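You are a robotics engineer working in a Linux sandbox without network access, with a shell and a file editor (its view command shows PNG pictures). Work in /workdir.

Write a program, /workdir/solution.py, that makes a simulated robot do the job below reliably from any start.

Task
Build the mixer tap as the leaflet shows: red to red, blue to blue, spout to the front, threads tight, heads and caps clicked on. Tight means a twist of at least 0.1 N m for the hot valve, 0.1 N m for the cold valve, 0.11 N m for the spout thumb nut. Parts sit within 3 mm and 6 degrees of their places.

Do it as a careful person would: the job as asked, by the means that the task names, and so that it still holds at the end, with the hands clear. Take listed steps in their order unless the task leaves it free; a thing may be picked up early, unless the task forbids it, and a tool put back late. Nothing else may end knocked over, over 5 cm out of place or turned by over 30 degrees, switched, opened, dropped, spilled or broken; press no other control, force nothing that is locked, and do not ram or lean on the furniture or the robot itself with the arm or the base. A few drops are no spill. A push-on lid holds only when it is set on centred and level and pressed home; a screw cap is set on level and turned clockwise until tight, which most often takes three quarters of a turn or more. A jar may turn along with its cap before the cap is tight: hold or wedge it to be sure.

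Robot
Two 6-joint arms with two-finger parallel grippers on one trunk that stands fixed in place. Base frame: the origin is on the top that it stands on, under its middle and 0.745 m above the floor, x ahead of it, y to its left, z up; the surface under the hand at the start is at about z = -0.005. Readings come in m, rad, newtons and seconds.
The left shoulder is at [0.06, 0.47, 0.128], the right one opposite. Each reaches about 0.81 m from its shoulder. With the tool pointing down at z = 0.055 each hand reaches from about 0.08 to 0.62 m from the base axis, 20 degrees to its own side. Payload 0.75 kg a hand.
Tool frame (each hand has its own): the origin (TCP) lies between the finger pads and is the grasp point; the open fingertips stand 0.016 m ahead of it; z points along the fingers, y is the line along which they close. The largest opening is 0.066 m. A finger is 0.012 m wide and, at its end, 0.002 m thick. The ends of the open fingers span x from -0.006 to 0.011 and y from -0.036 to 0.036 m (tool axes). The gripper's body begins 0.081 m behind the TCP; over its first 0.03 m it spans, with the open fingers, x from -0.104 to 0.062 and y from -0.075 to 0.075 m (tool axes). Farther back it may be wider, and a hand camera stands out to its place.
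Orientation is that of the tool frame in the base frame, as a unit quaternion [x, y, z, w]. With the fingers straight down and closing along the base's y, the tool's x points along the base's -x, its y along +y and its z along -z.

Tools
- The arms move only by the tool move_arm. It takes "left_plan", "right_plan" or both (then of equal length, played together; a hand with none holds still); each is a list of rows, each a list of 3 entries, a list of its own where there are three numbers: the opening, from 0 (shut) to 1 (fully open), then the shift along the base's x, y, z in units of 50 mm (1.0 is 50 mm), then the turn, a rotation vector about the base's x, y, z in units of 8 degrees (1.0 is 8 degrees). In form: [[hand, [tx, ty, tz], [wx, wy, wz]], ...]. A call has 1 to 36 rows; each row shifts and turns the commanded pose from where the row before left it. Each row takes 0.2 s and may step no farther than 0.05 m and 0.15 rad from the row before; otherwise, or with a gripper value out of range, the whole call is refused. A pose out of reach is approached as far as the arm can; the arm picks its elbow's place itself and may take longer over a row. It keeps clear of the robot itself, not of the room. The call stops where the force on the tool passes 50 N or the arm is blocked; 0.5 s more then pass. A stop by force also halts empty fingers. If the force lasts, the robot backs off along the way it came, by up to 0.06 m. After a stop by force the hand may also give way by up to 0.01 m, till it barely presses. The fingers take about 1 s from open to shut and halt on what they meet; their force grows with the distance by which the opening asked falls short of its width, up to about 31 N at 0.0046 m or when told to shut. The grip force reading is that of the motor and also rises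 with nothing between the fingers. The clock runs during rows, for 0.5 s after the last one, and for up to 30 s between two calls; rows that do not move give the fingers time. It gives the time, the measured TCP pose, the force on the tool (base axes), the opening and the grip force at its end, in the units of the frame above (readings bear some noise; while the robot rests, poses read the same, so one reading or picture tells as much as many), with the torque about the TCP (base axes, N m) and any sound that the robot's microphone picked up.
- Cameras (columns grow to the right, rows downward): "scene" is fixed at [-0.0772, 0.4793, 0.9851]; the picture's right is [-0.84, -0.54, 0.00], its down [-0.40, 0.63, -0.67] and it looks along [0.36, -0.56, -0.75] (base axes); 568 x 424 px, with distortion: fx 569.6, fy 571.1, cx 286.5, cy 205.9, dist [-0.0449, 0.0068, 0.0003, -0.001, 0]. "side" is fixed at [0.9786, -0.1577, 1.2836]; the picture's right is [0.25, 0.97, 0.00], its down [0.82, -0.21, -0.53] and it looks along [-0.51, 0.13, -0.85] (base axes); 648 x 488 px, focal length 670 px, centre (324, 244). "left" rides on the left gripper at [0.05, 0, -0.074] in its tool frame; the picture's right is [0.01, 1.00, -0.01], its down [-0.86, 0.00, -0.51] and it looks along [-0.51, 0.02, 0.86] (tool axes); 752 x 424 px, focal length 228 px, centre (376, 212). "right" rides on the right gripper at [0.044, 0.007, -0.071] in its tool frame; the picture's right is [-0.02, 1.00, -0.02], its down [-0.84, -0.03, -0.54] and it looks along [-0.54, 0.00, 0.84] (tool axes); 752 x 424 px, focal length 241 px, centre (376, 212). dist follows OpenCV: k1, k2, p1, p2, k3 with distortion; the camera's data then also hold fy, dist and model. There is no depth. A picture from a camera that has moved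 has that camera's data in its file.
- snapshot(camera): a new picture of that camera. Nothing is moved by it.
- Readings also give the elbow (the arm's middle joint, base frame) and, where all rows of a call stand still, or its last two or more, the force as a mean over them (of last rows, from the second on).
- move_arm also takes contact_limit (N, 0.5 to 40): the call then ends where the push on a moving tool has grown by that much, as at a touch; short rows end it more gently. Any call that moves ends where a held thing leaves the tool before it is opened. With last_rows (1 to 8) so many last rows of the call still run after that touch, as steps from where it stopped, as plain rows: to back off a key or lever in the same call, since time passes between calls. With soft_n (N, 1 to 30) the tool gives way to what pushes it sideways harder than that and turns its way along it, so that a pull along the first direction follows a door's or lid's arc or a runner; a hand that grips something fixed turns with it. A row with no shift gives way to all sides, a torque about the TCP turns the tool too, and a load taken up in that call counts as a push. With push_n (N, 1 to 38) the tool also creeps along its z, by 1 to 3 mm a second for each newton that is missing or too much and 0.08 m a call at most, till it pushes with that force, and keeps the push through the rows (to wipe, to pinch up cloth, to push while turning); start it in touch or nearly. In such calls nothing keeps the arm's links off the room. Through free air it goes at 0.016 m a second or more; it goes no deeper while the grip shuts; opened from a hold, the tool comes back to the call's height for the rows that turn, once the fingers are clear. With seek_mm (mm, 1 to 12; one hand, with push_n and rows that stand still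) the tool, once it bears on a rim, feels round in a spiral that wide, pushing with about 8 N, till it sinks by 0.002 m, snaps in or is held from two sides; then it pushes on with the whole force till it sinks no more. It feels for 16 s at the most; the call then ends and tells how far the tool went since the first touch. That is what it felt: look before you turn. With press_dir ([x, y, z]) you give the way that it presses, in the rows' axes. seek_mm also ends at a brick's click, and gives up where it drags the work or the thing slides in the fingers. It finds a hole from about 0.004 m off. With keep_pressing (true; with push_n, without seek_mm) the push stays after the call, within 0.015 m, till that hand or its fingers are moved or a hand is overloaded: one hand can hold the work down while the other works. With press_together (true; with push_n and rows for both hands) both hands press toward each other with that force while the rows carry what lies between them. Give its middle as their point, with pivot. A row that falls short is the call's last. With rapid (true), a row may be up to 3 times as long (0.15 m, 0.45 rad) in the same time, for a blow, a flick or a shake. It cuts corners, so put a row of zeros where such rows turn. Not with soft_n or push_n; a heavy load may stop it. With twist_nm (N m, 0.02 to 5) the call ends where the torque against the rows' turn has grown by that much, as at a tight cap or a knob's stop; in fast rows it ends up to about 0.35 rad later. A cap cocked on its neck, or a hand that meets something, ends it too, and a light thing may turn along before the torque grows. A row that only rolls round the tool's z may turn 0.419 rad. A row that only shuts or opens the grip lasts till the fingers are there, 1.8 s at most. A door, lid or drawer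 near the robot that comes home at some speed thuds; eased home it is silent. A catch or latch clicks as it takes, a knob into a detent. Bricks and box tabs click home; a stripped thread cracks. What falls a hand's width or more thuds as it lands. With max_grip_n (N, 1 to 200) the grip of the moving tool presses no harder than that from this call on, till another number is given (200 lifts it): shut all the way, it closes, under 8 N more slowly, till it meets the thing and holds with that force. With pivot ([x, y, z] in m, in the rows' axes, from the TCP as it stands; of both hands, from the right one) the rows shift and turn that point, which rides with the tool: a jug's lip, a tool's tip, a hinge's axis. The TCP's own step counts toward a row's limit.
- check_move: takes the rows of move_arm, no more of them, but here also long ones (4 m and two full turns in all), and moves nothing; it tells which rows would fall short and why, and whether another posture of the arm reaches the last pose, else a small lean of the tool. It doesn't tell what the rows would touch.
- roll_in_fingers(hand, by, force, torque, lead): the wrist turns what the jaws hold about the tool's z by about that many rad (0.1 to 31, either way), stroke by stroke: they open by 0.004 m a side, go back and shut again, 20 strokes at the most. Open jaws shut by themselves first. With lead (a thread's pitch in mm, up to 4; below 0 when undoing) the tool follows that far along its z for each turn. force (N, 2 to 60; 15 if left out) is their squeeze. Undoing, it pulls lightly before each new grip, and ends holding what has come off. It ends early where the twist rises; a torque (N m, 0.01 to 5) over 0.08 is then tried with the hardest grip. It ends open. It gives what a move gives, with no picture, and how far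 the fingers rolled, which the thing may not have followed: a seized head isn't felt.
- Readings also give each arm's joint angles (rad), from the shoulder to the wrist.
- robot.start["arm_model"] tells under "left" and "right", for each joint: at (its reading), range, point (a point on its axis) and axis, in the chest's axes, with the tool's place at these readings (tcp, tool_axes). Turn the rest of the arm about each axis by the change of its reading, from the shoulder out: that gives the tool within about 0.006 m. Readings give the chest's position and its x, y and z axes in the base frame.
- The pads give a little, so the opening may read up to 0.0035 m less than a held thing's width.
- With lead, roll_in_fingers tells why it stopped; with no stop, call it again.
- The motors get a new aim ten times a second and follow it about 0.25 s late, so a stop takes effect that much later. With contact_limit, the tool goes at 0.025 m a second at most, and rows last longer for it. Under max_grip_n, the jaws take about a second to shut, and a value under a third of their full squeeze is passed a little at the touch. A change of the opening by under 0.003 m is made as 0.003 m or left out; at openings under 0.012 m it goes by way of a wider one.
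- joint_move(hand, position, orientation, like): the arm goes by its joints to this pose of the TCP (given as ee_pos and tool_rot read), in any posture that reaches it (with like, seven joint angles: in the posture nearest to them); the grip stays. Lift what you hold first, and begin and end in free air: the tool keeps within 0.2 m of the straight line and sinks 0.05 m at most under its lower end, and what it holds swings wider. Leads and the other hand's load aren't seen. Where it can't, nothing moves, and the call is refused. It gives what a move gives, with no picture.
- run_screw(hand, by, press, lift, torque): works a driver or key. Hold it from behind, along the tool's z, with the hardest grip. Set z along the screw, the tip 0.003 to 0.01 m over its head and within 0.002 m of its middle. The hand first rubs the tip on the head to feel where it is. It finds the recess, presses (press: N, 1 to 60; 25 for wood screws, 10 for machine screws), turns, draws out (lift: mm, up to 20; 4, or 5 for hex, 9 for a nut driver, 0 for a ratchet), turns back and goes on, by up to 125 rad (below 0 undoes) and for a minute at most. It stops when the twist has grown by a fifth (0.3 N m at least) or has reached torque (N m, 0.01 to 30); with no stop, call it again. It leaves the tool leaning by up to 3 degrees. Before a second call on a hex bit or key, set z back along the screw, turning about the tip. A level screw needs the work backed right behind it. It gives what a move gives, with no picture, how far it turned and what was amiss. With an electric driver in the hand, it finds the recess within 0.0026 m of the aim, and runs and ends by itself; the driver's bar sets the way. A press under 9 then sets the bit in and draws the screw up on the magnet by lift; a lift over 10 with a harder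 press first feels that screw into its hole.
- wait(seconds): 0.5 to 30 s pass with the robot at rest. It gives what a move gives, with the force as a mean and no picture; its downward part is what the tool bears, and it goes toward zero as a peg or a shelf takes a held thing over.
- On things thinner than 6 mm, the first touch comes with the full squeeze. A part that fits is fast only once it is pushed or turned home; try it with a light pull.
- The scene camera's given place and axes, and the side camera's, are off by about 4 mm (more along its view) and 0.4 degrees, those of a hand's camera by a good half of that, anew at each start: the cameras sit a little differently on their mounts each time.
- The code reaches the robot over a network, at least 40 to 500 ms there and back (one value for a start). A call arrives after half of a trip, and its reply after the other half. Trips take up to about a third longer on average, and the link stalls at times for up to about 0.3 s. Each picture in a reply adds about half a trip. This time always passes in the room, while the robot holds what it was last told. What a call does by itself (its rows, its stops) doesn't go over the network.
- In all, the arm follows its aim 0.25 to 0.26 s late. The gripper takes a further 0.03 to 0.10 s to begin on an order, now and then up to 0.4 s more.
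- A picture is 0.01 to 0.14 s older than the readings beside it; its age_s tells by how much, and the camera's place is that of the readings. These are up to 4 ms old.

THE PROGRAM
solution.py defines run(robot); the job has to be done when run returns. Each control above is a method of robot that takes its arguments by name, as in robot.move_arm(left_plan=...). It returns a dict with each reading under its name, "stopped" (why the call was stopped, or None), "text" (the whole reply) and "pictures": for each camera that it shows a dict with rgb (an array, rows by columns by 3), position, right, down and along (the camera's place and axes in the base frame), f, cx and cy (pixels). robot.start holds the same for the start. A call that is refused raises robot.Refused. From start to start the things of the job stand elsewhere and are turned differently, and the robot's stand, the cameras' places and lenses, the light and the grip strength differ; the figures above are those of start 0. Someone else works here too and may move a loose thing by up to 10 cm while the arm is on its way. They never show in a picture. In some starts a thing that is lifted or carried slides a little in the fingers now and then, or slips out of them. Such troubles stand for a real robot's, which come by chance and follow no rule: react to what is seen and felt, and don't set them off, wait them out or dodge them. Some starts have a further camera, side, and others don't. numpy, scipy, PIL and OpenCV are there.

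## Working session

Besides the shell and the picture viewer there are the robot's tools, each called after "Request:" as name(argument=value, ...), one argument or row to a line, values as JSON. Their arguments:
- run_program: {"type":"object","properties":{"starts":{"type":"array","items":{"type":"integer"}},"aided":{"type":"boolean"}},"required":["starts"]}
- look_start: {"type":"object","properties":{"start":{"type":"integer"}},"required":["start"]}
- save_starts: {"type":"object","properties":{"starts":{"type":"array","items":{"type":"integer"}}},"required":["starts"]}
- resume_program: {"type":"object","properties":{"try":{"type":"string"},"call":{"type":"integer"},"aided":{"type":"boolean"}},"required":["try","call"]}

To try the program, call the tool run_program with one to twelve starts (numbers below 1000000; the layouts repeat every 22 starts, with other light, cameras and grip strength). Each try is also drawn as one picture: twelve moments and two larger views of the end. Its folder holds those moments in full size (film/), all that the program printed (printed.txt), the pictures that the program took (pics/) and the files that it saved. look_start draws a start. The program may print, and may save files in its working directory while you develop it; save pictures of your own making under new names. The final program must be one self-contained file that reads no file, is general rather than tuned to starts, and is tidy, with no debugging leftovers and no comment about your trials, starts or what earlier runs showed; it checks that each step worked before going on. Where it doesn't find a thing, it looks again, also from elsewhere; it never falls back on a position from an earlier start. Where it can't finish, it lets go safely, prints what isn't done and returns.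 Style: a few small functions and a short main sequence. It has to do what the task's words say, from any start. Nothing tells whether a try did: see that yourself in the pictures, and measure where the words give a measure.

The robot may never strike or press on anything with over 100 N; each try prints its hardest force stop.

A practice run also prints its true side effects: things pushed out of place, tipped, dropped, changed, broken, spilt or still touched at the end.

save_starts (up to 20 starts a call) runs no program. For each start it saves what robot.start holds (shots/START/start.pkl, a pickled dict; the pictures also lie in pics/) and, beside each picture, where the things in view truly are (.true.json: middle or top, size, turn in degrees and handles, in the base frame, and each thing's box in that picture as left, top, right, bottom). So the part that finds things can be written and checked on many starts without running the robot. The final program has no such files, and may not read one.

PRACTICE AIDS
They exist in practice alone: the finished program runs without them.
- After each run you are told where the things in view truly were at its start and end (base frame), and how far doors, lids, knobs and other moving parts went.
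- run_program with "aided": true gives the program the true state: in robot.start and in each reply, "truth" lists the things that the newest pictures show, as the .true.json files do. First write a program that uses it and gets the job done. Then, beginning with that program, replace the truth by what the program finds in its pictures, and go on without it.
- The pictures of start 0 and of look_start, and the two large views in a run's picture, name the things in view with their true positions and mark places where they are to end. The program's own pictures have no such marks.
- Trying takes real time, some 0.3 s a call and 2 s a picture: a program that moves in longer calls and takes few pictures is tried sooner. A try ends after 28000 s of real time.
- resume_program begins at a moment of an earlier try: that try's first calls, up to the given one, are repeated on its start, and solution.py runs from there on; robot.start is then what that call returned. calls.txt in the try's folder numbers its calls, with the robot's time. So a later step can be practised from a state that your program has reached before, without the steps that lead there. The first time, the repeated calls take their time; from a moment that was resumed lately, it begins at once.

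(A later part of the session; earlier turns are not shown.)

```bash
cd /workdir && wc -l src/*.py && cat src/10_geometry.py src/20_shapes.py
```

```text
   82 src/10_geometry.py
  143 src/20_shapes.py
  148 src/30_view.py
  234 src/40_arm.py
   83 src/50_bench.py
  153 src/60_parts.py
  311 src/70_work.py
   42 src/80_main.py
 1196 total
"""Builds the mixer tap in the leaflet's order.

Lengths are in mm. The work is planned in the board's frame (origin on its top, x away from the
robot) at the kit's nominal size; every hand picture ties the soft arms to that frame anew.
"""
from dataclasses import dataclass, field, replace
from itertools import product
from operator import itemgetter

import cv2
import numpy as np
from numpy.linalg import inv, norm
from scipy.spatial.transform import Rotation

DEG = np.pi / 180
X, Y, Z = np.eye(3)
RANDOM = np.random.default_rng(0)
by_score = itemgetter(0)


class Trouble(Exception):
    """A step did not work."""


# ---------------------------------------------------------------- poses

def pose(place=(0, 0, 0), turn=(0, 0, 0)):
    T = np.eye(4)
    T[:3, :3] = cv2.Rodrigues(np.array(turn, float))[0]
    T[:3, 3] = place
    return T


def spin(axis, angle):
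    return pose(turn=axis * angle)


def apply(T, points):
    shift = T[:3, 3] if T.ndim == 2 else T[:, None, :3, 3]
    return points @ np.swapaxes(T[..., :3, :3], -1, -2) + shift


def twist(T):
    return np.r_[T[:3, 3], Rotation.from_matrix(T[:3, :3]).as_rotvec()]


def poses_of(twists):
    T = np.tile(np.eye(4), (len(twists), 1, 1))
    T[:, :3, :3], T[:, :3, 3] = Rotation.from_rotvec(twists[:, 3:]).as_matrix(), twists[:, :3]
    return T


def slopes(function, x):
    """How the pose function(x) shifts and turns in its own frame with each entry of x."""
    back = inv(function(x))
    return np.array([twist(back @ function(x + step)) for step in np.eye(len(x)) * 1e-5]).T / 1e-5


def doubt(T, shifts, turns):
    """The covariance of the pose T in its own frame, from mm and degrees along the outer frame's axes."""
    axes = np.kron(np.eye(2), T[:3, :3])
    return axes.T @ np.diag(np.r_[shifts, np.radians(turns)] ** 2) @ axes


def lean(T):
    return np.arccos(np.clip(T[2, 2], -1, 1))


def heading(T):
    return np.arctan2(T[1, 0] - T[0, 1], T[0, 0] + T[1, 1])


def wrap(angle, period=2 * np.pi):
    return (angle + period / 2) % period - period / 2


def kalman(x, P, H, surprise, information):
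    gain = P @ H.T @ information @ inv(np.eye(len(H)) + H @ P @ H.T @ information)
    P = P - gain @ H @ P
    return x + gain @ surprise, (P + P.T) / 2


# ---------------------------------------------------------------- shapes

# How the log of red, green and blue differs between the inside and the outside of an edge.
ANY, WARM, COOL = (0, 0, 0), (1, 0, -1), (-1, 0, 1)
RED, BLUE, GOLD = (0.75, -1.15, 0.4), (-0.6, 0, 0.6), (0, 1.2, -1.2)
DARK, LIGHT = (-0.2, -0.2, -0.2), (0.2, 0.2, 0.2)
RING = np.array([(np.cos(angle), np.sin(angle), 0) for angle in np.arange(0, 360, 4) * DEG])


@dataclass
class Shape:
    solids: list = field(default_factory=list)  # cylinders: radius, foot, top, cue of the outline or None
    rims: list = field(default_factory=list)    # circles: radius, height, cue[, inside lies below (1) or above (-1)]
    boxes: list = field(default_factory=list)   # lowest corner, highest corner, cue of the top's edge or None
    lines: list = field(default_factory=list)   # start, end, way to the outside, cue
    tubes: list = field(default_factory=list)   # start, end, radius
    arcs: list = field(default_factory=list)    # radius, height, cue, the half toward the eye (1) or away from it (-1)


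def port_shape(colour):
    return Shape([(25, 34, 40.5, None), (19, 40, 94.3, None), (19.15, 78.6, 90, colour), (13.7, 94, 97.2, None)],
                 [(24.8, 40.6, ANY), (19.15, 78.6, colour, -1), (19.15, 90, colour, 1), (13.7, 97.1, GOLD)])


def valve_shape(colour):
    return Shape([(7.5, 0, 2, None), (9.2, 1.5, 14, ANY), (9.5, 2.3, 8.2, colour), (16.2, 14, 17, ANY),
                  (14, 17, 30, None), (11.9, 30, 33, colour), (3.9, 33, 59, ANY)],
                 [(8, 0, ANY, -1), (9.5, 2.3, colour, -1), (9.5, 8.2, colour, 1), (16.2, 14, ANY),
                  (11.9, 30, colour, -1), (11.9, 33, colour, 1), (3.3, 59.5, ANY, 1)])


def head_shape(colour):
    return Shape([(23, 0, 20, colour), (21, 20, 26, None), (18, 26, 32, None)], [(18, 32, ANY), (8.2, 32, colour)])


def cap_shape(colour):
    return Shape([(7, 0, 5.5, None), (10.4, 5.5, 15.6, colour)], arcs=[(9.9, 16, colour, -1), (10.4, 5.7, colour, 1)])


def finger_shape(opening):
    """The outline of both fingers, in the frame of their tips."""
    lines = [((15.1, 18.2, -37.1), (8, 2.95, -2), (1, 0.3, 0.3)), ((6, 0.25, 0.1), (-0.5, 0.25, 0), (0, -1, 0.3)),
             ((-3.4, 0.55, -3), (-15.9, 4, -37.1), (-0.3, -1, 0))]
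    return Shape(lines=[((a + Y * opening / 2) * side, (b + Y * opening / 2) * side, np.multiply(out, side), DARK)
                        for a, b, out in lines for side in ((1, 1, 1), (1, -1, 1))])


BOARD = Shape(boxes=[((-135, -300, -12), (135, 300, 0), WARM), ((-35, -125, 0), (35, 125, 34), ANY),
                     ((-10, -90, 56), (10, 90, 80), None)])
BLOCK = Shape(rims=[(10.3, 18.2, DARK)], boxes=[((-17, -17, 0), (17, 17, 18.2), ANY)])
POST = Shape([(19.5, 48, 89.6, None), (8.4, 89.6, 134, GOLD), (3, 134, 146, None)], [(19.4, 89.6, ANY), (8.4, 134, ANY)])
SEAL = Shape([(18.8, 0, 4, None)], arcs=[(18.6, 0, DARK, 1), (18.6, 4, DARK, -1), (14.2, 4, LIGHT, 1)])
PEG = Shape([(17, 0, 8, None), (13.1, 8, 15, None)])
BEARING = Shape([(19.1, 0, 5, None)], [(19.1, 5, ANY), (9.9, 5, ANY), (19.1, 0, ANY)])
SHROUD = Shape([(21.5, 0, 22, None)], [(21.5, 22, ANY), (4.7, 22, ANY)])
NUT = Shape([(16.6, 0, 13.5, None), (14, 13.5, 18, None)], [(13.5, 18, ANY), (16.6, 13.5, ANY)])
BEND = np.array([(19, 0, 27), (46, 0, 27), (132, 0, 47), (149, 0, 30), (149, 0, 3)]) * (-1, 1, 1)
SPOUT = Shape([(18.2, 0, 39, None)], [(18.2, 39, ANY), (9.3, 39, ANY)], tubes=[(a, b, 8) for a, b in zip(BEND, BEND[1:])])
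ROOM = Shape(boxes=[((-2000, -2000, -200), (2000, 2000, -12), None)]
             + [((165 + 0.68 * z, -225, -12), (370, 225, z), None) for z in range(0, 270, 20)])
MAST = Shape([(50, 0, 55, None), (38, 55, 115, None), (18, 115, 400, None)])
PEDESTAL = Shape([(65, 0, 85, None), (50, 85, 170, None)], boxes=[((-200, -102, -20), (102, 102, 5), None)])
FIXED = [(BOARD, pose()), (POST, pose()), (port_shape(RED), pose(Y * 90)), (port_shape(BLUE), pose(Y * -90)),
         (BLOCK, pose((-90, 180, 0))), (BLOCK, pose((-90, -180, 0)))]


def contour(shape, eye):
    """Rows of point, step along the edge, way to the outside and cue, in the shape's frame."""
    lines, rows = list(shape.lines), []
    for radius, height, cue, *side in shape.rims:
        rows.append((RING * radius + Z * height, np.cross(Z, RING) * radius * 4 * DEG, Z * side[0] if side else RING, cue))
    for radius, height, cue, half in shape.arcs:
        arc = RING[(RING @ eye - radius) * half > 0]
        rows.append((arc * radius + Z * height, np.cross(Z, arc) * radius * 4 * DEG, arc, cue))
    for (radius, foot, top, cue), side in product(shape.solids, (-1, 1)):
        if cue and norm(eye[:2]) > radius:
            way = spin(Z, np.arctan2(eye[1], eye[0]) + side * np.arccos(radius / norm(eye[:2])))[:3, 0]
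            lines.append((way * radius + Z * foot, way * radius + Z * top, way, cue))
    for (start, end, radius), side in product(shape.tubes, (-1, 1)):
        way = np.cross(end - start, eye - start) * side
        lines.append((start + way * radius / norm(way), end + way * radius / norm(way), way / norm(way), ANY))
    for (x, y, _), (far_x, far_y, top), cue in shape.boxes:
        if cue:
            corners = np.array([(x, y, top), (far_x, y, top), (far_x, far_y, top), (x, far_y, top)])
            lines += zip(corners, np.roll(corners, 1, 0), (-X, -Y, X, Y), [cue] * 4)
    for start, end, outside, cue in lines:
        count = int(norm(np.subtract(end, start)) / 1.5) + 1
        step = np.subtract(end, start) / count
        rows.append((start + (np.arange(count)[:, None] + 0.5) * step, step, outside, cue))
    return np.vstack([np.hstack(np.broadcast_arrays(*row)) for row in rows])


def hidden(points, eye, bodies):
    """Which points lie behind one of the bodies (pairs of shape and pose)."""
    behind = np.zeros(len(points), bool)
    for shape, T in bodies:
        start = apply(inv(T), points)
        ray = apply(inv(T), eye) - start + 1e-9
        nearest = -(start[:, :2] * ray[:, :2]).sum(1) / (ray[:, :2] ** 2).sum(1)
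        for radius, foot, top, _ in shape.solids:
            first, last = np.sort(np.clip((np.array([[foot + 0.2], [top - 0.2]]) - start[:, 2]) / ray[:, 2], 0, 1), 0)
            passing = start[:, :2] + np.clip(nearest, first, last)[:, None] * ray[:, :2]
            behind |= (last > first) & (norm(passing, axis=1) < radius - 0.3)
        for low, high, _ in shape.boxes:
            first, last = np.sort([(np.add(low, 0.3) - start) / ray, (np.add(high, -0.3) - start) / ray], 0)
            behind |= last.min(1).clip(0, 1) > first.max(1).clip(0, 1)
    return behind


def distance(points, bodies):
    """How far each point lies from the nearest of the bodies; below zero inside one."""
    nearest = np.full(points.shape[:-1], np.inf)
    for shape, T in bodies:
        local = apply(inv(T), points)
        out, up = np.hypot(local[..., 0], local[..., 1]), local[..., 2]
        gaps = [np.stack([out - radius, np.maximum(foot - up, up - top)]) for radius, foot, top, _ in shape.solids]
        gaps += [np.moveaxis(np.maximum(low - local, local - high), -1, 0) for low, high, _ in shape.boxes]
        for start, end, radius in shape.tubes:
            share = ((local - start) @ (end - start) / norm(end - start) ** 2).clip(0, 1)
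            gaps.append(norm(local - start - share[..., None] * (end - start), axis=-1)[None] - radius)
        for gap in gaps:
            nearest = np.minimum(nearest, np.sqrt((gap.clip(0) ** 2).sum(0)) + np.minimum(gap.max(0), 0))
    return nearest


def skin(shape):
    """Points that span the shape."""
    rings = [RING[::6] * radius + Z * height for radius, foot, top, _ in shape.solids for height in (foot, top)]
    return np.vstack(rings + [np.linspace(start, end, 6) - Z * radius for start, end, radius in shape.tubes])


def floor(points):
    """The height of the board or the table under each point."""
    return np.where((np.abs(points[..., :2]) < (135, 300)).all(-1), 0, -12)


def resting(shape, T):
    """The pose (or poses) T, let down till the shape touches the floor."""
    points, T = apply(T, skin(shape)), T.copy()
    T[..., 2, 3] += (floor(points) - points[..., 2]).max(-1)
    return T
```

```bash
cd /workdir && cat src/30_view.py src/40_arm.py
```

```text
# ---------------------------------------------------------------- pictures

def camera_pose(picture):
    axes = np.array([picture[name] for name in ("right", "down", "along")]).T
    return pose(np.array(picture["position"]) * 1000, Rotation.from_matrix(axes).as_rotvec())


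class View:
    """A picture with its camera's pose T."""

    def __init__(self, picture, T):
        self.T = T
        self.focal = np.array([picture["f"], picture.get("fy", picture["f"])])
        self.centre = np.array([picture["cx"], picture["cy"]]) - 0.5
        self.bend = picture.get("dist", (0, 0))
        self.rgb = cv2.GaussianBlur(picture["rgb"].astype(np.float32), (0, 0), 0.8)
        self.log = np.log(self.rgb + 24)
        self.clear = np.pad(np.ones(np.array(self.rgb.shape[:2]) - 6, np.uint8), 3)
        self.gradients = {}

    def pixels(self, local):
        flat = local[..., :2] / np.maximum(local[..., 2:], 1)
        if self.bend[0]:
            r2 = np.minimum((flat ** 2).sum(-1, keepdims=True), 1)
            flat = flat * (1 + self.bend[0] * r2 + self.bend[1] * r2 ** 2)
        return np.clip(flat * self.focal + self.centre, -9e3, 9e3)

    def at(self, image, uv):
        u, v = np.moveaxis(np.rint(uv).astype(int), -1, 0)
        return image[v.clip(0, image.shape[0] - 1), u.clip(0, image.shape[1] - 1)]

    def sample(self, image, points):
        return self.at(image, self.pixels(apply(inv(self.T), points)))

    def cover(self, local):
        """Marks what lies behind the hull of these points (camera frame) as hidden."""
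        cv2.fillConvexPoly(self.clear, cv2.convexHull(self.pixels(local).round().astype(np.int32)), 0)

    def project(self, edges, T):
        """Pixels, outward normals and lengths of the edges of a thing at pose (or poses) T."""
        T = inv(self.T) @ T
        uv, ahead, outside = (self.pixels(apply(T, edges[:, :3] + step)) for step in (0, edges[:, 3:6], edges[:, 6:9]))
        length = norm(ahead - uv, axis=-1) + 1e-9
        normal = (ahead - uv)[..., ::-1] * (1, -1) / length[..., None]
        return uv, normal * np.sign((normal * (outside - uv)).sum(-1, keepdims=True)), length

    def edges(self, bodies, others, frame, spacing=3):
        """The bodies' edges that show, about `spacing` pixels apart, in the given frame."""
        rows, eye = [], self.T[:3, 3]
        for shape, T in bodies:
            local, M = contour(shape, apply(inv(T), eye)), inv(frame) @ T
            rows.append(np.c_[apply(M, local[:, :3]), local[:, 3:6] @ M[:3, :3].T, local[:, 6:9] @ M[:3, :3].T, local[:, 9:]])
        rows = np.vstack(rows)
        uv, _, length = self.project(rows, frame)
        rows = rows[(self.at(self.clear, uv) > 0) & (np.diff(np.cumsum(length) // spacing, prepend=0) > 0)]
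        return rows[~hidden(apply(frame, rows[:, :3]), eye, [*bodies, *others])]

    def scores(self, edges, poses, blur):
        """For each of some like poses, how well the picture bears out the edges: 0 for not at all, at most 1."""
        if blur not in self.gradients:
            soft = cv2.GaussianBlur(self.log, (0, 0), blur) * np.hypot(blur, 1) / 10
            self.gradients[blur] = np.dstack([cv2.Sobel(soft, -1, k, 1 - k) * self.clear[..., None] for k in (1, 0)])
        result, cue = [], edges[:, 9:].astype(np.float32)
        nu, nv = self.project(edges, poses[len(poses) // 2])[1].astype(np.float32).T[..., None]
        for batch in np.array_split(inv(self.T) @ poses, len(poses) * len(edges) // 100000 + 1):
            du, dv = np.split(self.at(self.gradients[blur], self.pixels(apply(batch, edges[:, :3]))), 2, -1)
            across, along = du * nu + dv * nv, du * nv - dv * nu
            power, stray, tint = (np.einsum("...i,...i", a, b) for a, b in ((across, across), (along, along), (across, cue)))
            score = np.maximum(power - 3 * stray, 0) / (power + 0.001) * np.where(cue.any(1), np.tanh(-tint / 0.02), 1)
            result.append(score.sum(-1) / max(len(edges), 12))
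        return np.concatenate(result)

    def paint(self, colour, place, known):
        """A mask of where the colour shows round a place, but not on known things."""
        mask = ((self.log @ colour - 0.17) / 0.15).clip(0, 1) * self.clear
        (rows, columns), eye = np.nonzero(mask), self.T[:3, 3]
        rays = np.c_[(np.c_[columns, rows] - self.centre) / self.focal, np.ones(len(rows))] @ self.T[:3, :3].T
        points = eye + rays * (rays @ (place - eye) / (rays ** 2).sum(1))[:, None]
        near = norm(points - place, axis=1) < 45
        near[near] = ~hidden(points[near] + rays[near] * 25, eye, [body for body in known if not body[0].boxes])
        mask[rows, columns] *= near
        return mask

    def overlaps(self, shape, colour, mask, poses):
        """For each of some like poses, how well the shape's faces of that colour cover the mask: 0 to 1."""
        T = inv(self.T) @ poses[len(poses) // 2]
        points = np.vstack([RING * (radius - max(up - top, 0)) + Z * min(up, top) for radius, foot, top, cue in shape.solids
                            if cue == colour for up in np.arange(foot + 0.4, top + radius, 0.8)])
        points, grain = points[~hidden(apply(T, points), np.zeros(3), [(shape, T)])], max(1, self.focal[0] / T[2, 3])
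        points = points[np.unique(self.pixels(apply(T, points)) // grain @ (1, 1e4), return_index=True)[1]]
        return 2 * self.sample(mask, apply(poses, points)).sum(1) / (len(points) + mask.sum() / grain ** 2 + 1)

    def search(self, edges, T, spread):
        """The pose round T that the picture bears out best."""
        def scatter(count, share):
            return poses_of(RANDOM.multivariate_normal(np.zeros(6), spread, count, "ignore") * share)

        edges, best, share = edges[::len(edges) // 120 + 1], T[None], 1.3
        span = np.median(norm(self.project(edges, T @ scatter(30, 1))[0] - self.project(edges, T)[0], axis=-1))
        while span * share > 1:
            count = int(np.clip(15 * (span * share) ** 2, 400, 8000))
            poses = np.insert(best[RANDOM.integers(len(best), size=count)] @ scatter(count, share), count // 2, best[0], 0)
            best = poses[np.argsort(-self.scores(edges, poses, int(np.clip(span * share / 3, 1, 3))))[:12]]
            share /= 2.2
        return best[0]

    def match(self, edges, T, reach):
        """The nearest strong edge across each modelled one: pixel, normal and weight."""
        uv, normal, _ = self.project(edges, T)
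        offsets = np.arange(-reach - 1.5, reach + 1.6, 0.5)
        spots = (uv[:, None] + offsets[:, None] * normal[:, None]).astype(np.float32)
        rgb = cv2.remap(self.rgb, spots, None, cv2.INTER_CUBIC, borderMode=cv2.BORDER_REPLICATE).clip(0) + 24
        step = norm(rgb[:, 3:-1] - rgb[:, 1:-3], axis=2)
        before, here, after = step[:, :-2], step[:, 1:-1], step[:, 2:]
        change, cue = np.log(rgb[:, :-6] / rgb[:, 6:]), edges[:, None, 9:]
        agree = np.where(cue.any(2), np.tanh((change * cue).sum(2) / 0.06).clip(0), 1)
        strength = np.tanh((norm(change, axis=2) - 0.05) / 0.25).clip(0) * agree * ((here > before) & (here >= after))
        best = np.arange(len(uv)), (strength * here ** 0.25 * np.exp(-(offsets[3:-3] / reach) ** 2)).argmax(1)
        shift = offsets[3:-3] + 0.25 * ((after - before) / np.maximum(2 * here - before - after, 1e-6)).clip(-1, 1)
        return uv + shift[best][:, None] * normal, normal, strength[best]

    def fit(self, edges, T, expected, spread):
        """Pulls the pose T onto the picture: pose, what the picture tells of it, and the share of edges found."""
        points, stiffness = edges[:, :3], inv(spread)
        moves = np.array([np.broadcast_to(a, points.shape) for a in np.eye(3)] + [np.cross(a, points) for a in np.eye(3)])
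        for reach in (5, 4, 3, 2, 2):
            found, normal, strength = self.match(edges, T, reach)
            uv = self.pixels(apply(inv(self.T) @ T, points))
            J = ((self.pixels(apply(inv(self.T) @ T, points + 1e-4 * moves)) - uv) * normal).sum(2).T / 1e-4
            gap, strayed, change = ((found - uv) * normal).sum(1), twist(inv(expected) @ T), np.zeros(6)
            for _ in range(4):
                close = 1 / (1 + ((gap - J @ change) * 3 / reach) ** 2)
                weighted = J.T * strength * close * 0.5
                change = np.linalg.solve(weighted @ J + stiffness, weighted @ gap - stiffness @ strayed)
            T = T @ pose(change[:3], change[3:])
        return T, weighted @ J, np.mean(np.minimum(3 * strength, 1) * close)

    def track(self, bodies, others, T, spread):
        """Where the frame T, which carries the bodies, truly is: as `fit` gives it."""
        edges = self.edges(bodies, others, T)
        if len(edges) >= 15:
            found = self.search(edges, T, spread)
            edges = self.edges([(shape, found @ inv(T) @ place) for shape, place in bodies], others, found)
            if len(edges) >= 15:
                return self.fit(edges, found, T, spread)
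        return T, np.zeros((6, 6)), 0.0


# ---------------------------------------------------------------- arms

TIPS = 16.4                 # the tool's frame here lies at the fingertips, this far ahead of the TCP
UPPER, CRANK, FORE, HAND = np.hypot(60, 300), np.arctan2(60, 300), 300, 200 + TIPS
LOWEST = np.array([-3.0, -1.75, 0.42, -2.9, -1.75, -2.85])
HIGHEST = np.array([3.0, 1.17, 3.0, 2.9, 2.12, 2.85])
PARKED = np.array([0, -0.33, 1.6, 0, 1.87, 0])
DOWN = spin(Y, np.pi)
WIDE = 66
BLADE = np.array([(-3.3, -0.8, 1), (8.7, -0.8, 1), (8.7, 3, 1), (-23, 4.5, -55), (20, 4.5, -55), (20, 27, -55)])
KNUCKLE = np.array([(23, 8, -55), (23, 70, -52), (-25, 5, -70), (19, 70, -76), (-25, 70, -76)])
BODY = np.array([*product(range(-45, 41, 17), (-75, -60, -45, 45, 60, 75), (-97, -115, -135)),
                 *product(np.linspace(-104, 62, 11), (-30, 0, 30), (-97, -135)),
                 *product((40, 62), (-20, 0, 20), (-85,)), *product((-25, 25), (-25, 25), range(-160, -260, -25))])


def forearm(side, q):
    return pose((60, 470 * side, 128), Z * q[0]) @ spin(Y, q[1]) @ pose((60, 0, 300), Y * q[2]) @ pose(Z * FORE)


def fingertips(side, q):
    return forearm(side, q) @ spin(Z, q[3]) @ spin(Y, q[4]) @ pose(Z * HAND, Z * q[5])


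def joints(side, T, like):
    """The joint angles for the fingertips' pose T in the base frame, with the wrist's posture nearest to `like`."""
    x, y, z = apply(T, -Z * HAND) - (60, 470 * side, 128)
    bend = np.arccos(np.clip((x * x + y * y + z * z - UPPER ** 2 - FORE ** 2) / (2 * UPPER * FORE), -1, 1))
    shoulder = np.arctan2(np.hypot(x, y), z) - np.arctan2(FORE * np.sin(bend), UPPER + FORE * np.cos(bend))
    q = [np.arctan2(y, x), shoulder - CRANK, bend + CRANK]
    R = inv(forearm(side, q)) @ T
    roll = like[3] + wrap(np.arctan2(R[1, 2], R[0, 2]) - like[3], np.pi)
    R = spin(Z, -roll) @ R
    return np.array([*q, roll, np.arctan2(R[0, 2], R[2, 2]), like[5] + wrap(np.arctan2(R[1, 0], R[1, 1]) - like[5])])


def gripper(opening):
    """Points on the outside of the fingers and the gripper's body."""
    finger = np.array([(x, opening / 2 + y, -z) for z in (0, 6, 13, 22, 33, 45, 58, 72)
                       for x in np.linspace(-2.3 - 0.3 * z, 7.7 + 0.2 * z, 3) for y in (1 + 0.2 * z, 2.4 + 0.45 * z)])
    return np.vstack([finger, finger * (1, -1, 1), BODY])


def on_board(state, T):
    """A pose in the base frame, given in the board's; the state begins with the board's place, heading and size."""
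    T = inv(pose(state[:3], Z * state[3])) @ T
    T[:3, 3] /= state[4]
    return T


class Arm:
    """One arm. Its joints read off by errors that the bench learns, and trail their aim by sag and friction."""
    OFFSET = np.array([0.02, 0.012, 0.015, 0.04, 0.04, 0.05])
    DRIFT = np.array([0.0015, 0.003, 0.004, 0.003, 0.003, 0.003])
    MOUNT = np.array([1.5, 1.5, 3, 0.004, 0.004, 0.004])
    FRICTION = np.array([0.0045, 0.009, 0.007, 0.0025, 0.0025, 0.005])

    def __init__(self, bench, name, side):
        self.bench, self.name, self.side = bench, name, side
        self.offset, self.drift, self.shift = np.arange(18).reshape(3, 6) + (5 if side > 0 else 23)
        self.signs = np.array([-side, 1, 1, -side, 1, -side])
        self.sag = np.array([0, 0.014, 0.008, 0, 0, 0])
        self.read(bench.robot.start)
        self.aim, self.seen, self.jaws, self.load, self.mount = self.q, self.q, WIDE, None, None

    def read(self, reply):
        """Takes the joints from a reply; the TCP's place is read more finely than they are."""
        q = np.delete(reply[self.name + "_joint angles"], 2) * self.signs
        miss = apply(inv(fingertips(self.side, q)), np.array(reply[self.name + "_ee_pos"]) * 1000) + Z * TIPS
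        self.q = q + np.linalg.pinv(slopes(lambda v: fingertips(self.side, v) @ pose(-Z * TIPS), q)[:3]) @ miss
        self.opening, self.reply = reply[self.name + "_opening"] * 1000, reply
        self.force, self.torque = np.array(reply[self.name + "_wrist_force"]), np.array(reply[self.name + "_ft_torque"])

    def call(self, control, **arguments):
        self.read(self.bench.call(control, **arguments))

    def frame(self, state, q):
        return fingertips(self.side, q + state[self.offset] + state[self.drift])

    def tool(self, q=None):
        return on_board(self.bench.state, self.frame(self.bench.state, self.q if q is None else q))

    def lens(self, state):
        return self.mount @ pose(*state[self.shift].reshape(2, 3))

    def solve(self, T, like=np.zeros(6)):
        state = self.bench.state
        T = pose(state[:3], Z * state[3]) @ pose(T[:3, 3] * (state[4] - 1)) @ T
        return joints(self.side, T, like) - state[self.offset] - state[self.drift]

    def reach(self, T, like):
        """Like `solve`, but the tool leans outward where the arm is too short for it."""
        q = self.solve(T, like)
        for angle in np.arange(1, 60) * DEG:
            if q[2] > LOWEST[2]:
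                break
            across = spin(Z, q[0] - self.bench.state[3])[:3, 1]
            q = self.solve(pose(T[:3, 3], -across * angle) @ pose(-T[:3, 3]) @ T, like)
        return np.clip(q, LOWEST - 0.1, HIGHEST + 0.05)

    def play(self, aims, **options):
        rows, last = [], fingertips(self.side, self.aim) @ pose(-Z * TIPS)
        for aim in aims:
            T = fingertips(self.side, aim) @ pose(-Z * TIPS)
            shift, turn = (T - last)[:3, 3] / 50, twist(T @ inv(last))[3:] / (8 * DEG)
            count = int(max(norm(shift), norm(turn))) + 1
            rows += [[float(self.jaws / WIDE), *np.round([shift / count, turn / count], 6).tolist()]] * count
            last = T
        for first in range(0, len(rows), 36):
            self.call("move_arm", **{self.name + "_plan": rows[first:first + 36]}, **options)
            if self.reply["stopped"]:
                self.aim = self.q - self.sag
                if "left the tool" not in self.reply["stopped"]:
                    raise Trouble(self.reply["stopped"])
                return self.jump(aims[-1])  # soft parts cause this stop too
        self.aim = aims[-1]

    def jump(self, aim):
        """Goes to an aim by the joints, which also makes it known again after a stop."""
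        T = fingertips(self.side, aim) @ pose(-Z * TIPS)
        try:
            self.call("joint_move", hand=self.name, position=(T[:3, 3] / 1000).tolist(),
                      orientation=Rotation.from_matrix(T[:3, :3]).as_quat().tolist(),
                      like=np.insert(aim * self.signs, 2, 0).tolist())
        except self.bench.robot.Refused:
            self.play(np.linspace(self.aim, aim, 16))
        self.aim = aim

    def follow(self, path, free=True):
        """Leads the joints along a path, making up for their sag and friction."""
        aims, way = [], np.zeros(6)
        for last, q in zip([self.q, *path], path):
            way = (way + (q - last) / 0.002).clip(-1, 1)
            aims.append(q - self.sag + way * self.FRICTION)
        self.play([*aims, aims[-1]])
        if free and np.abs(self.q - path[-1]).max() < 0.04:
            self.sag += 0.6 * (self.q - path[-1])

    def glide(self, T, step=20, free=True):
        """Moves the tool straight to T and slows down at the end."""
        start, path = self.tool(), [self.q]
        change = twist(inv(start) @ T)
        count = int(max(norm(change[:3]) / step, norm(change[3:]) / 0.1)) + 1
        for share in (*np.arange(1, count) / count, 1 - 0.3 / count, 1):
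            path.append(self.reach(start @ pose(*change.reshape(2, 3) * share), path[-1]))
        self.follow(path[1:], free)

    def nudge(self, shift, **options):
        """Shifts the aim without turning it, which the joints follow most smoothly."""
        shift, T = apply(spin(Z, self.bench.state[3]), shift), fingertips(self.side, self.aim)
        self.play([joints(self.side, pose(shift * share) @ T, self.aim) for share in (0.55, 0.85, 1)], **options)

    def inch(self, shift, free=True):
        """Moves the tool by a small shift; the aim goes farther, to take up the slack of friction."""
        J, before, order = np.kron(np.eye(2), self.tool()[:3, :3]) @ slopes(self.tool, self.q), self.q, shift
        slack = 0.75 * self.FRICTION
        for _ in range(12):
            strain = (self.aim + self.sag - self.q).clip(-slack, slack) + np.linalg.pinv(J)[:, :3] @ order
            order = order + 0.6 * (shift - J[:3] @ (strain - strain.clip(-slack, slack)))
        self.nudge(order)
        strain = self.aim + self.sag - self.q
        moved = self.q - before - (self.q - before).clip(-0.001, 0.001)
        self.sag += free * ((strain + 3 * moved).clip(-self.FRICTION, self.FRICTION) - strain)

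    def creep(self, goal, within, up=Z):
        """Goes down to a point in short steps and corrects sideways as it goes."""
        held_up = 0
        for _ in range(16):
            height = (self.tool()[:3, 3] - goal) @ up
            miss = goal + up * height - self.tool()[:3, 3]
            if held_up > 6 or height < 0.5 and norm(miss) < within:
                break
            drop = np.clip(height - 2 * max(norm(miss) - within, 0), 0, 3)
            self.inch((0.65 * miss).clip(-2.5, 2.5) - up * drop)
            held_up = max(0, held_up + (self.tool()[:3, 3] - goal) @ up - height + drop)

    def sink(self, goal, give):
        """Goes down to a point, or until something holds the tool `give` above its aim; it yields sideways."""
        held_up = 0
        while held_up < give and self.tool()[2, 3] > goal[2] + 0.8:
            miss = goal - self.tool()[:3, 3]
            self.inch(np.r_[0.5 * (miss - miss.clip(-0.7, 0.7))[:2], max(miss[2], -4)], free=False)
            held_up = max(0, held_up + self.tool()[2, 3] - goal[2] - max(0, -miss[2] - 4))
        if held_up > 2:
            self.nudge(Z * held_up)

    def clearance(self, tools, opening, bodies, load=None):
        points = gripper(opening) / self.bench.state[4]
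        if load:
            points = np.vstack([points, apply(load.in_hand, skin(load.shape))])
        return distance(apply(np.array(tools), points), bodies).min()

    def travel(self, q):
        """Goes to these joint angles over whatever stands in the way, and no higher than it must."""
        ends, bodies = [(self.tool(), self.q), (self.tool(q), q)], self.bench.obstacles(self.load)
        for height in range(int(min(260, *(T[2, 3] for T, _ in ends))), 280, 20):
            up, over = (self.reach(pose(Z * max(height - T[2, 3], 0)) @ T, like) for T, like in ends)
            way = np.linspace(up, over, int(np.abs(over - up).max() / 0.04) + 2)
            if self.clearance([self.tool(v) for v in way], self.opening, bodies, self.load) > 20:
                break
        if height > ends[0][0][2, 3]:
            self.glide(self.tool(up))
        for between in np.linspace(self.q, over, int(np.abs(over - self.q).max() / 1.3) + 2)[1:]:
            self.jump(between - self.sag)
        self.glide(ends[1][0])

    def grip(self, opening, **options):
        """Moves the fingers, after taking the strain out of the joints."""
        self.play([self.q - self.sag])
        self.jaws = opening
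        self.play([self.aim] * 2, **options)

    def holds(self, part):
        return abs(self.opening / self.bench.state[4] - part.width) < 1.5 + 0.08 * part.width

    def look(self):
        """Takes a picture with the hand's camera and learns from it where the hand truly is."""
        picture = self.bench.call("snapshot", camera=self.name)["pictures"][self.name]
        view = View(picture, None)
        if self.mount is None:
            self.mount = inv(fingertips(self.side, self.q)) @ camera_pose(picture)
            self.bench.learn(View(picture, None), self.lens, [(finger_shape(WIDE + 0.2), pose())], [])
        miss = twist(inv(fingertips(self.side, self.q) @ self.mount) @ camera_pose(picture)) * (1, 1, 1, 500, 500, 500)
        J = slopes(lambda q: fingertips(self.side, q) @ self.mount, self.q).T * (1, 1, 1, 500, 500, 500)
        self.q = self.q + np.linalg.solve(J @ J.T + 2500 * np.eye(6), J @ miss)
        for hull, side in product((BLADE, KNUCKLE), (1, -1)):
            view.cover(apply(inv(self.lens(self.bench.state)), (hull + Y * self.opening / 2) * (1, side, 1)))
        self.bench.fade(self.drift, self.DRIFT, 0.95 * np.exp(-norm(self.q - self.seen)))
        self.seen = self.q
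        view.located = self.bench.learn(view, lambda state: on_board(state, self.frame(state, self.q) @ self.lens(state)),
                                        FIXED, self.bench.loose())
        return view
```

```bash
cd /workdir && cat src/50_bench.py src/60_parts.py
```

```text
# ---------------------------------------------------------------- the bench

def find_board(picture):
    """The board's place, heading and size, from the wood's colour in a fixed camera's picture; and how well it fits."""
    view = View(picture, camera_pose(picture))
    ground = np.moveaxis(np.mgrid[-100:720:4, -600:600:4, 7:8], 0, -1)[:, :, 0]
    warmth = view.sample(view.log @ WARM, ground)
    warmth = (warmth - np.median(warmth)).clip(0, 0.4).astype(np.float32) * view.sample(view.clear, ground)
    patch = np.moveaxis(np.mgrid[-220:221:4, -360:361:4, :1], 0, -1)[:, :, 0]
    found = []
    for turn, size in product(np.arange(-20, 21) * DEG, np.arange(0.9, 1.11, 0.02)):
        outline = floor(apply(spin(Z, -turn), patch) / (size + 0.005)).astype(np.float32)
        _, score, _, (column, row) = cv2.minMaxLoc(cv2.matchTemplate(warmth, outline, cv2.TM_CCOEFF_NORMED))
        found.append((score, [*ground[row, column] - patch[0, 0], turn, size]))
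    return max(found)


class Bench:
    """What is known of the board's pose, the arms' errors and the parts."""

    def __init__(self, robot, parts):
        self.robot, self.parts, self.sounds = robot, parts, ""
        self.arms = [Arm(self, "left", 1), Arm(self, "right", -1)]
        self.state = np.r_[0, 0, 0, 0, 1, np.zeros(36)]
        self.spread = np.diag(np.r_[10, 12, 5, DEG, 0.015, np.tile(np.r_[Arm.OFFSET, Arm.DRIFT, Arm.MOUNT], 2)] ** 2)

    def call(self, control, **arguments):
        reply = getattr(self.robot, control)(**arguments)
        self.sounds += reply["text"].partition("heard:")[2].partition("\n")[0]
        return reply

    def loose(self, but=None):
        return [(part.shape, part.pose) for part in self.parts if part.pose is not None and part is not but]

    def obstacles(self, but=None):
        robot = [(MAST, pose()), (PEDESTAL, pose((60, 470, 0))), (PEDESTAL, pose((60, -470, 0)))]
        pegs = [(PEG, pose(part.peg[:3, 3] * (1, 1, 0))) for part in self.parts if part.peg is not None]
        return [*FIXED, (ROOM, pose()), *pegs, *[(shape, on_board(self.state, T)) for shape, T in robot], *self.loose(but)]

    def arms_out(self):
        return [arm for arm in self.arms if np.abs(arm.q - PARKED).max() > 0.15]

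    def make_way(self, but=None):
        for arm in self.arms_out():
            if arm is not but:
                arm.travel(PARKED)

    def survey(self, stray):
        """Pictures of the whole bench, from places that differ each time by about `stray`."""
        for arm in self.arms:
            self.make_way(arm)
            arm.jaws = WIDE
            for x, y, turn in ((-20, 120, -75), (-130, 200, -10), (-20, 300, -90), (120, 200, -165)) + RANDOM.normal(0, stray, (4, 3)):
                arm.travel(arm.reach(pose((x, y * arm.side, 200), Z * turn * DEG * arm.side) @ DOWN, PARKED))
                view = arm.look()
                if view.located:
                    yield view

    def fade(self, entries, size, kept):
        """Lets some entries of the state wander, as they do with an arm's posture."""
        self.state[entries] *= kept
        self.spread[entries] *= kept
        self.spread[:, entries] *= kept
        self.spread[entries, entries] += (1 - kept ** 2) * size ** 2

    def learn(self, view, camera, bodies, others):
        """Corrects the state so that the bodies, seen from camera(state), lie where the view shows them."""
        def trial(shove):
            P = self.spread + np.diag(np.r_[shove, shove, 0, shove / 300, np.zeros(37)] ** 2)
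            found, information, quality = view.track(bodies, others, view.T, H @ P @ H.T)
            return quality - 0.012 * shove, found, information, P

        view.T, H, expected = camera(self.state), -slopes(camera, self.state), self.state
        quality, found, information, P = max(map(trial, (0.1, 5)), key=lambda fit: fit[0])  # the board can slide
        if quality > 0.45:
            for _ in range(2):
                surprise = twist(inv(view.T) @ found @ inv(view.T) @ camera(self.state)) + H @ (self.state - expected)
                self.state = expected + P @ H.T @ np.linalg.solve(H @ P @ H.T, surprise)
            self.spread = kalman(self.state, P, H, surprise, information)[1]
            view.T = camera(self.state)
        return quality > 0.45


# ---------------------------------------------------------------- finding the parts

UPRIGHT = [pose()]
LEANING = [spin(Z, way * DEG) @ pose((-7.5, 0, 2), -Y * 33 * DEG) for way in range(0, 360, 20)]
LYING = [spin(Z, way * DEG) @ spin(Y, tilt * DEG) for way in range(0, 360, 15) for tilt in (62, 88, 103)]
TIPPED = [spin(Z, way * DEG) @ spin(Y, tilt * DEG) for tilt in range(20, 181, 20)
          for way in np.linspace(0, 360, int(16 * np.sin(tilt * DEG)) + 1, endpoint=False)]


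@dataclass(eq=False)
class Part:
    name: str
    shape: Shape
    seat: np.ndarray            # its pose in the finished tap
    proud: float                # how far above that it is let go
    rise: float                 # how far above that it meets what guides it
    hold: float                 # the height on its axis at which it is gripped
    depth: float                # how far the fingertips reach beyond that
    width: float
    fasten: callable = None
    colour: tuple = None
    aside: float = 0            # how far off its axis it is gripped
    peg: np.ndarray = None      # its pose on the board's peg for it
    rests: list = field(default_factory=lambda: UPRIGHT)
    pose: np.ndarray = None
    in_hand: np.ndarray = None
    misses: int = 0

    def __post_init__(self):
        self.handle = np.array([self.aside, 0, self.hold])
        self.gape = self.width + (9 if self.aside else 12)

    def lies_at(self, T, height):
        """Whether it lies on the axis of the pose T, within that height of it."""
        if self.pose is None or T is None:
            return False
        miss = inv(T) @ self.pose
        return bool(norm(miss[:2, 3]) < 5 and abs(miss[2, 3]) < height and lean(miss) < 12 * DEG)


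def kit():
    """The parts in the leaflet's order."""
    def stack(name, colour, y):
        return [Part(name + " seal", SEAL, pose((0, y, 94.3)), 3.5, 0, 2, 1.8, 4.7, centre, aside=16.6, peg=pose((-100, y / 0.9, 8))),
                Part(name + " valve", valve_shape(colour), pose((0, y, 83.4)), 5, 9, 25.5, 6, 29, tighten, colour, rests=LYING),
                Part(name + " shroud", SHROUD, pose((0, y, 99.4)), 0, 26, 12, 7, 42),
                Part(name + " head", head_shape(colour), pose((0, y, 121.7)), 5.3, 17, 13, 7, 46, press, colour),
                Part(name + " cap", cap_shape(colour), pose((0, y, 148.7)), 1.3, 4, 11, 4, 20.5, press, colour)]

    return [*(part for pair in zip(stack("hot", RED, 90), stack("cold", BLUE, -90)) for part in pair),
            Part("bearing", BEARING, pose(Z * 89.6), 3, 42, 2.5, 4, 38, peg=pose((-50, -262, 8))),
            Part("spout", SPOUT, pose(Z * 94.6), 0, 40, 26, 9, 36, swivel, peg=pose((100, 64, 0.6), Z * 90 * DEG) @ spin(Y, 2 * DEG)),
            Part("thumb nut", NUT, pose(Z * 134.6), 7.5, 5, 8.5, 5.5, 32.5, tighten)]


def spots(bench, views):
    """Places with edges all ways round that no known thing accounts for, the clearest first."""
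    ground = np.moveaxis(np.mgrid[-330.0:330:3, -480:480:3, :1], 0, -1).reshape(-1, 3)
    ground[:, 2] = floor(ground) + 12
    known, tensor, weights = bench.obstacles(), 0, 1e-6
    for view in views:
        shown = view.sample(cv2.erode(view.clear, np.ones((5, 5))), ground) > 0
        shown[shown] = ~hidden(ground[shown], view.T[:3, 3], known)
        weight = (shown * (200 / norm(ground - view.T[:3, 3], axis=1)) ** 4).reshape(220, -1)
        top = view.sample(cv2.GaussianBlur(view.log, (0, 0), 1), ground).reshape(220, -1, 3)
        dx, dy = np.gradient(top, axis=(0, 1))
        products = np.dstack([(a * b).sum(2) for a, b in ((dx, dx), (dx, dy), (dy, dy))])
        tensor += products / (products[..., ::2].sum(2, keepdims=True) + 0.03) * weight[..., None]
        weights += weight
    xx, xy, yy = cv2.split(cv2.GaussianBlur(tensor / (weights + 0.03)[..., None], (0, 0), 5))
    roundness = (xx + yy - np.hypot(xx - yy, 2 * xy)) / 2
    peaks = (roundness == cv2.dilate(roundness, np.ones((9, 9)))) & (roundness > 0.07)
    peaks = np.flatnonzero(peaks.ravel() & (distance(ground, known) > 1))
    return ground[peaks[np.argsort(-roundness.flat[peaks])[:16]]]


def nearest_views(views, place, known):
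    """The views that show the ground round this place, the best first."""
    def worth(view):
        points = place + RING[::6] * 18
        shown = view.sample(view.clear, points) & ~hidden(points, view.T[:3, 3], known)
        return (shown.mean() - 0.5) / norm(view.T[:3, 3] - place) ** 2

    return sorted((view for view in views if worth(view) > 0), key=worth, reverse=True)


def refine(shape, T, spread, views, known):
    """The pose near T that fits all the views."""
    for view in views[::-1]:
        found, information, quality = view.track([(shape, T)], known, T, spread)
        if quality > 0.3:
            T, spread = found, inv(inv(spread) + information) + doubt(T, (0.5, 0.5, 0.5), (1, 1, 1))
    return T


def recognise(part, place, families, views, known):
    """The best fit from each family of like poses round a place: how well the views bear it out, and the pose."""
    def likeness(poses, blur, others):
        T = poses[len(poses) // 2]
        scores = [view.scores(view.edges([(part.shape, T)], others, T), poses, blur) for view in views[:2]]
        return np.mean(scores + [view.overlaps(part.shape, part.colour, mask, poses) for view, mask in zip(views, masks)], 0)

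    views = nearest_views(views, place, known)[:3]
    masks = [view.paint(part.colour, place, known) for view in views[:2] if part.colour]
    if not views or masks and np.sum(masks) < 20:
        return []
    guesses = sorted((max(zip(likeness(poses, 2, []), poses), key=by_score) for poses in families), key=by_score)
    found = [refine(part.shape, T, doubt(T, (2, 2, 2), [2 + 8 * (lean(T) > 0.1)] * 3), views, known) for _, T in guesses[-8:]]
    return [(likeness(T[None], 1, known)[0], T) for T in found]


def identify(bench, part, places, views, turns):
    """How well the part fits at best, resting at any of the places with any of the turns; and that pose."""
    known, fits = bench.obstacles(), [(0, None)]
    grid = poses_of(np.mgrid[-24:25:2.5, -24:25:2.5, :1, :1, :1, :1].reshape(6, -1).T)
    points = np.vstack([skin(part.shape), (part.aside, 0, part.hold)])
    for place in places[distance(places, known) > 1]:
        families = (resting(part.shape, grid @ pose(place) @ turn @ pose(-points.mean(0))) for turn in turns)
        fits += [fit for fit in recognise(part, place, families, views, known) if distance(apply(fit[1], points), known).min() > -4]
    return max(fits, key=by_score)


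def take_stock(bench):
    """Looks over the whole bench and finds the parts that lie about."""
    pictures = bench.robot.start["pictures"]
    bench.state[:5] = max(find_board(pictures[name]) for name in ("scene", "side") if name in pictures)[1]
    views = list(bench.survey(0))
    for part in bench.parts:
        part.pose = part.peg
    places = spots(bench, views)
    for part in sorted(bench.parts, key=lambda part: (not part.colour, len(part.rests), -part.width)):
        if part.pose is None:
            part.pose = identify(bench, part, places, views, part.rests)[1]
    hot, cold = (part for part in bench.parts if part.shape is SHROUD)
    if hot.pose is not None and cold.pose is not None and hot.pose[1, 3] < cold.pose[1, 3]:
        hot.pose, cold.pose = cold.pose, hot.pose


def search(bench, part):
    """Looks all over the bench for a part that is not where it was thought to be."""
    views = list(bench.survey(12))
    places = spots(bench, views)
    score, tipped = identify(bench, part, places, views, TIPPED if part.hold > 3 else LEANING[::2])
    fits = [identify(bench, part, places, views, part.rests), (0.85 * score, tipped)]
    for T, turns in ((part.peg, UPRIGHT + LEANING * bool(part.aside)), (pose(Z * part.proud) @ part.seat, UPRIGHT)):
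        if T is not None:
            fits += recognise(part, apply(T, Z * (part.hold + 9)), (T @ turns)[:, None], views, bench.obstacles())
    score, T = max(fits, key=by_score)
    if score < 0.15:
        raise Trouble("it is nowhere to be seen")
    part.pose = T
```

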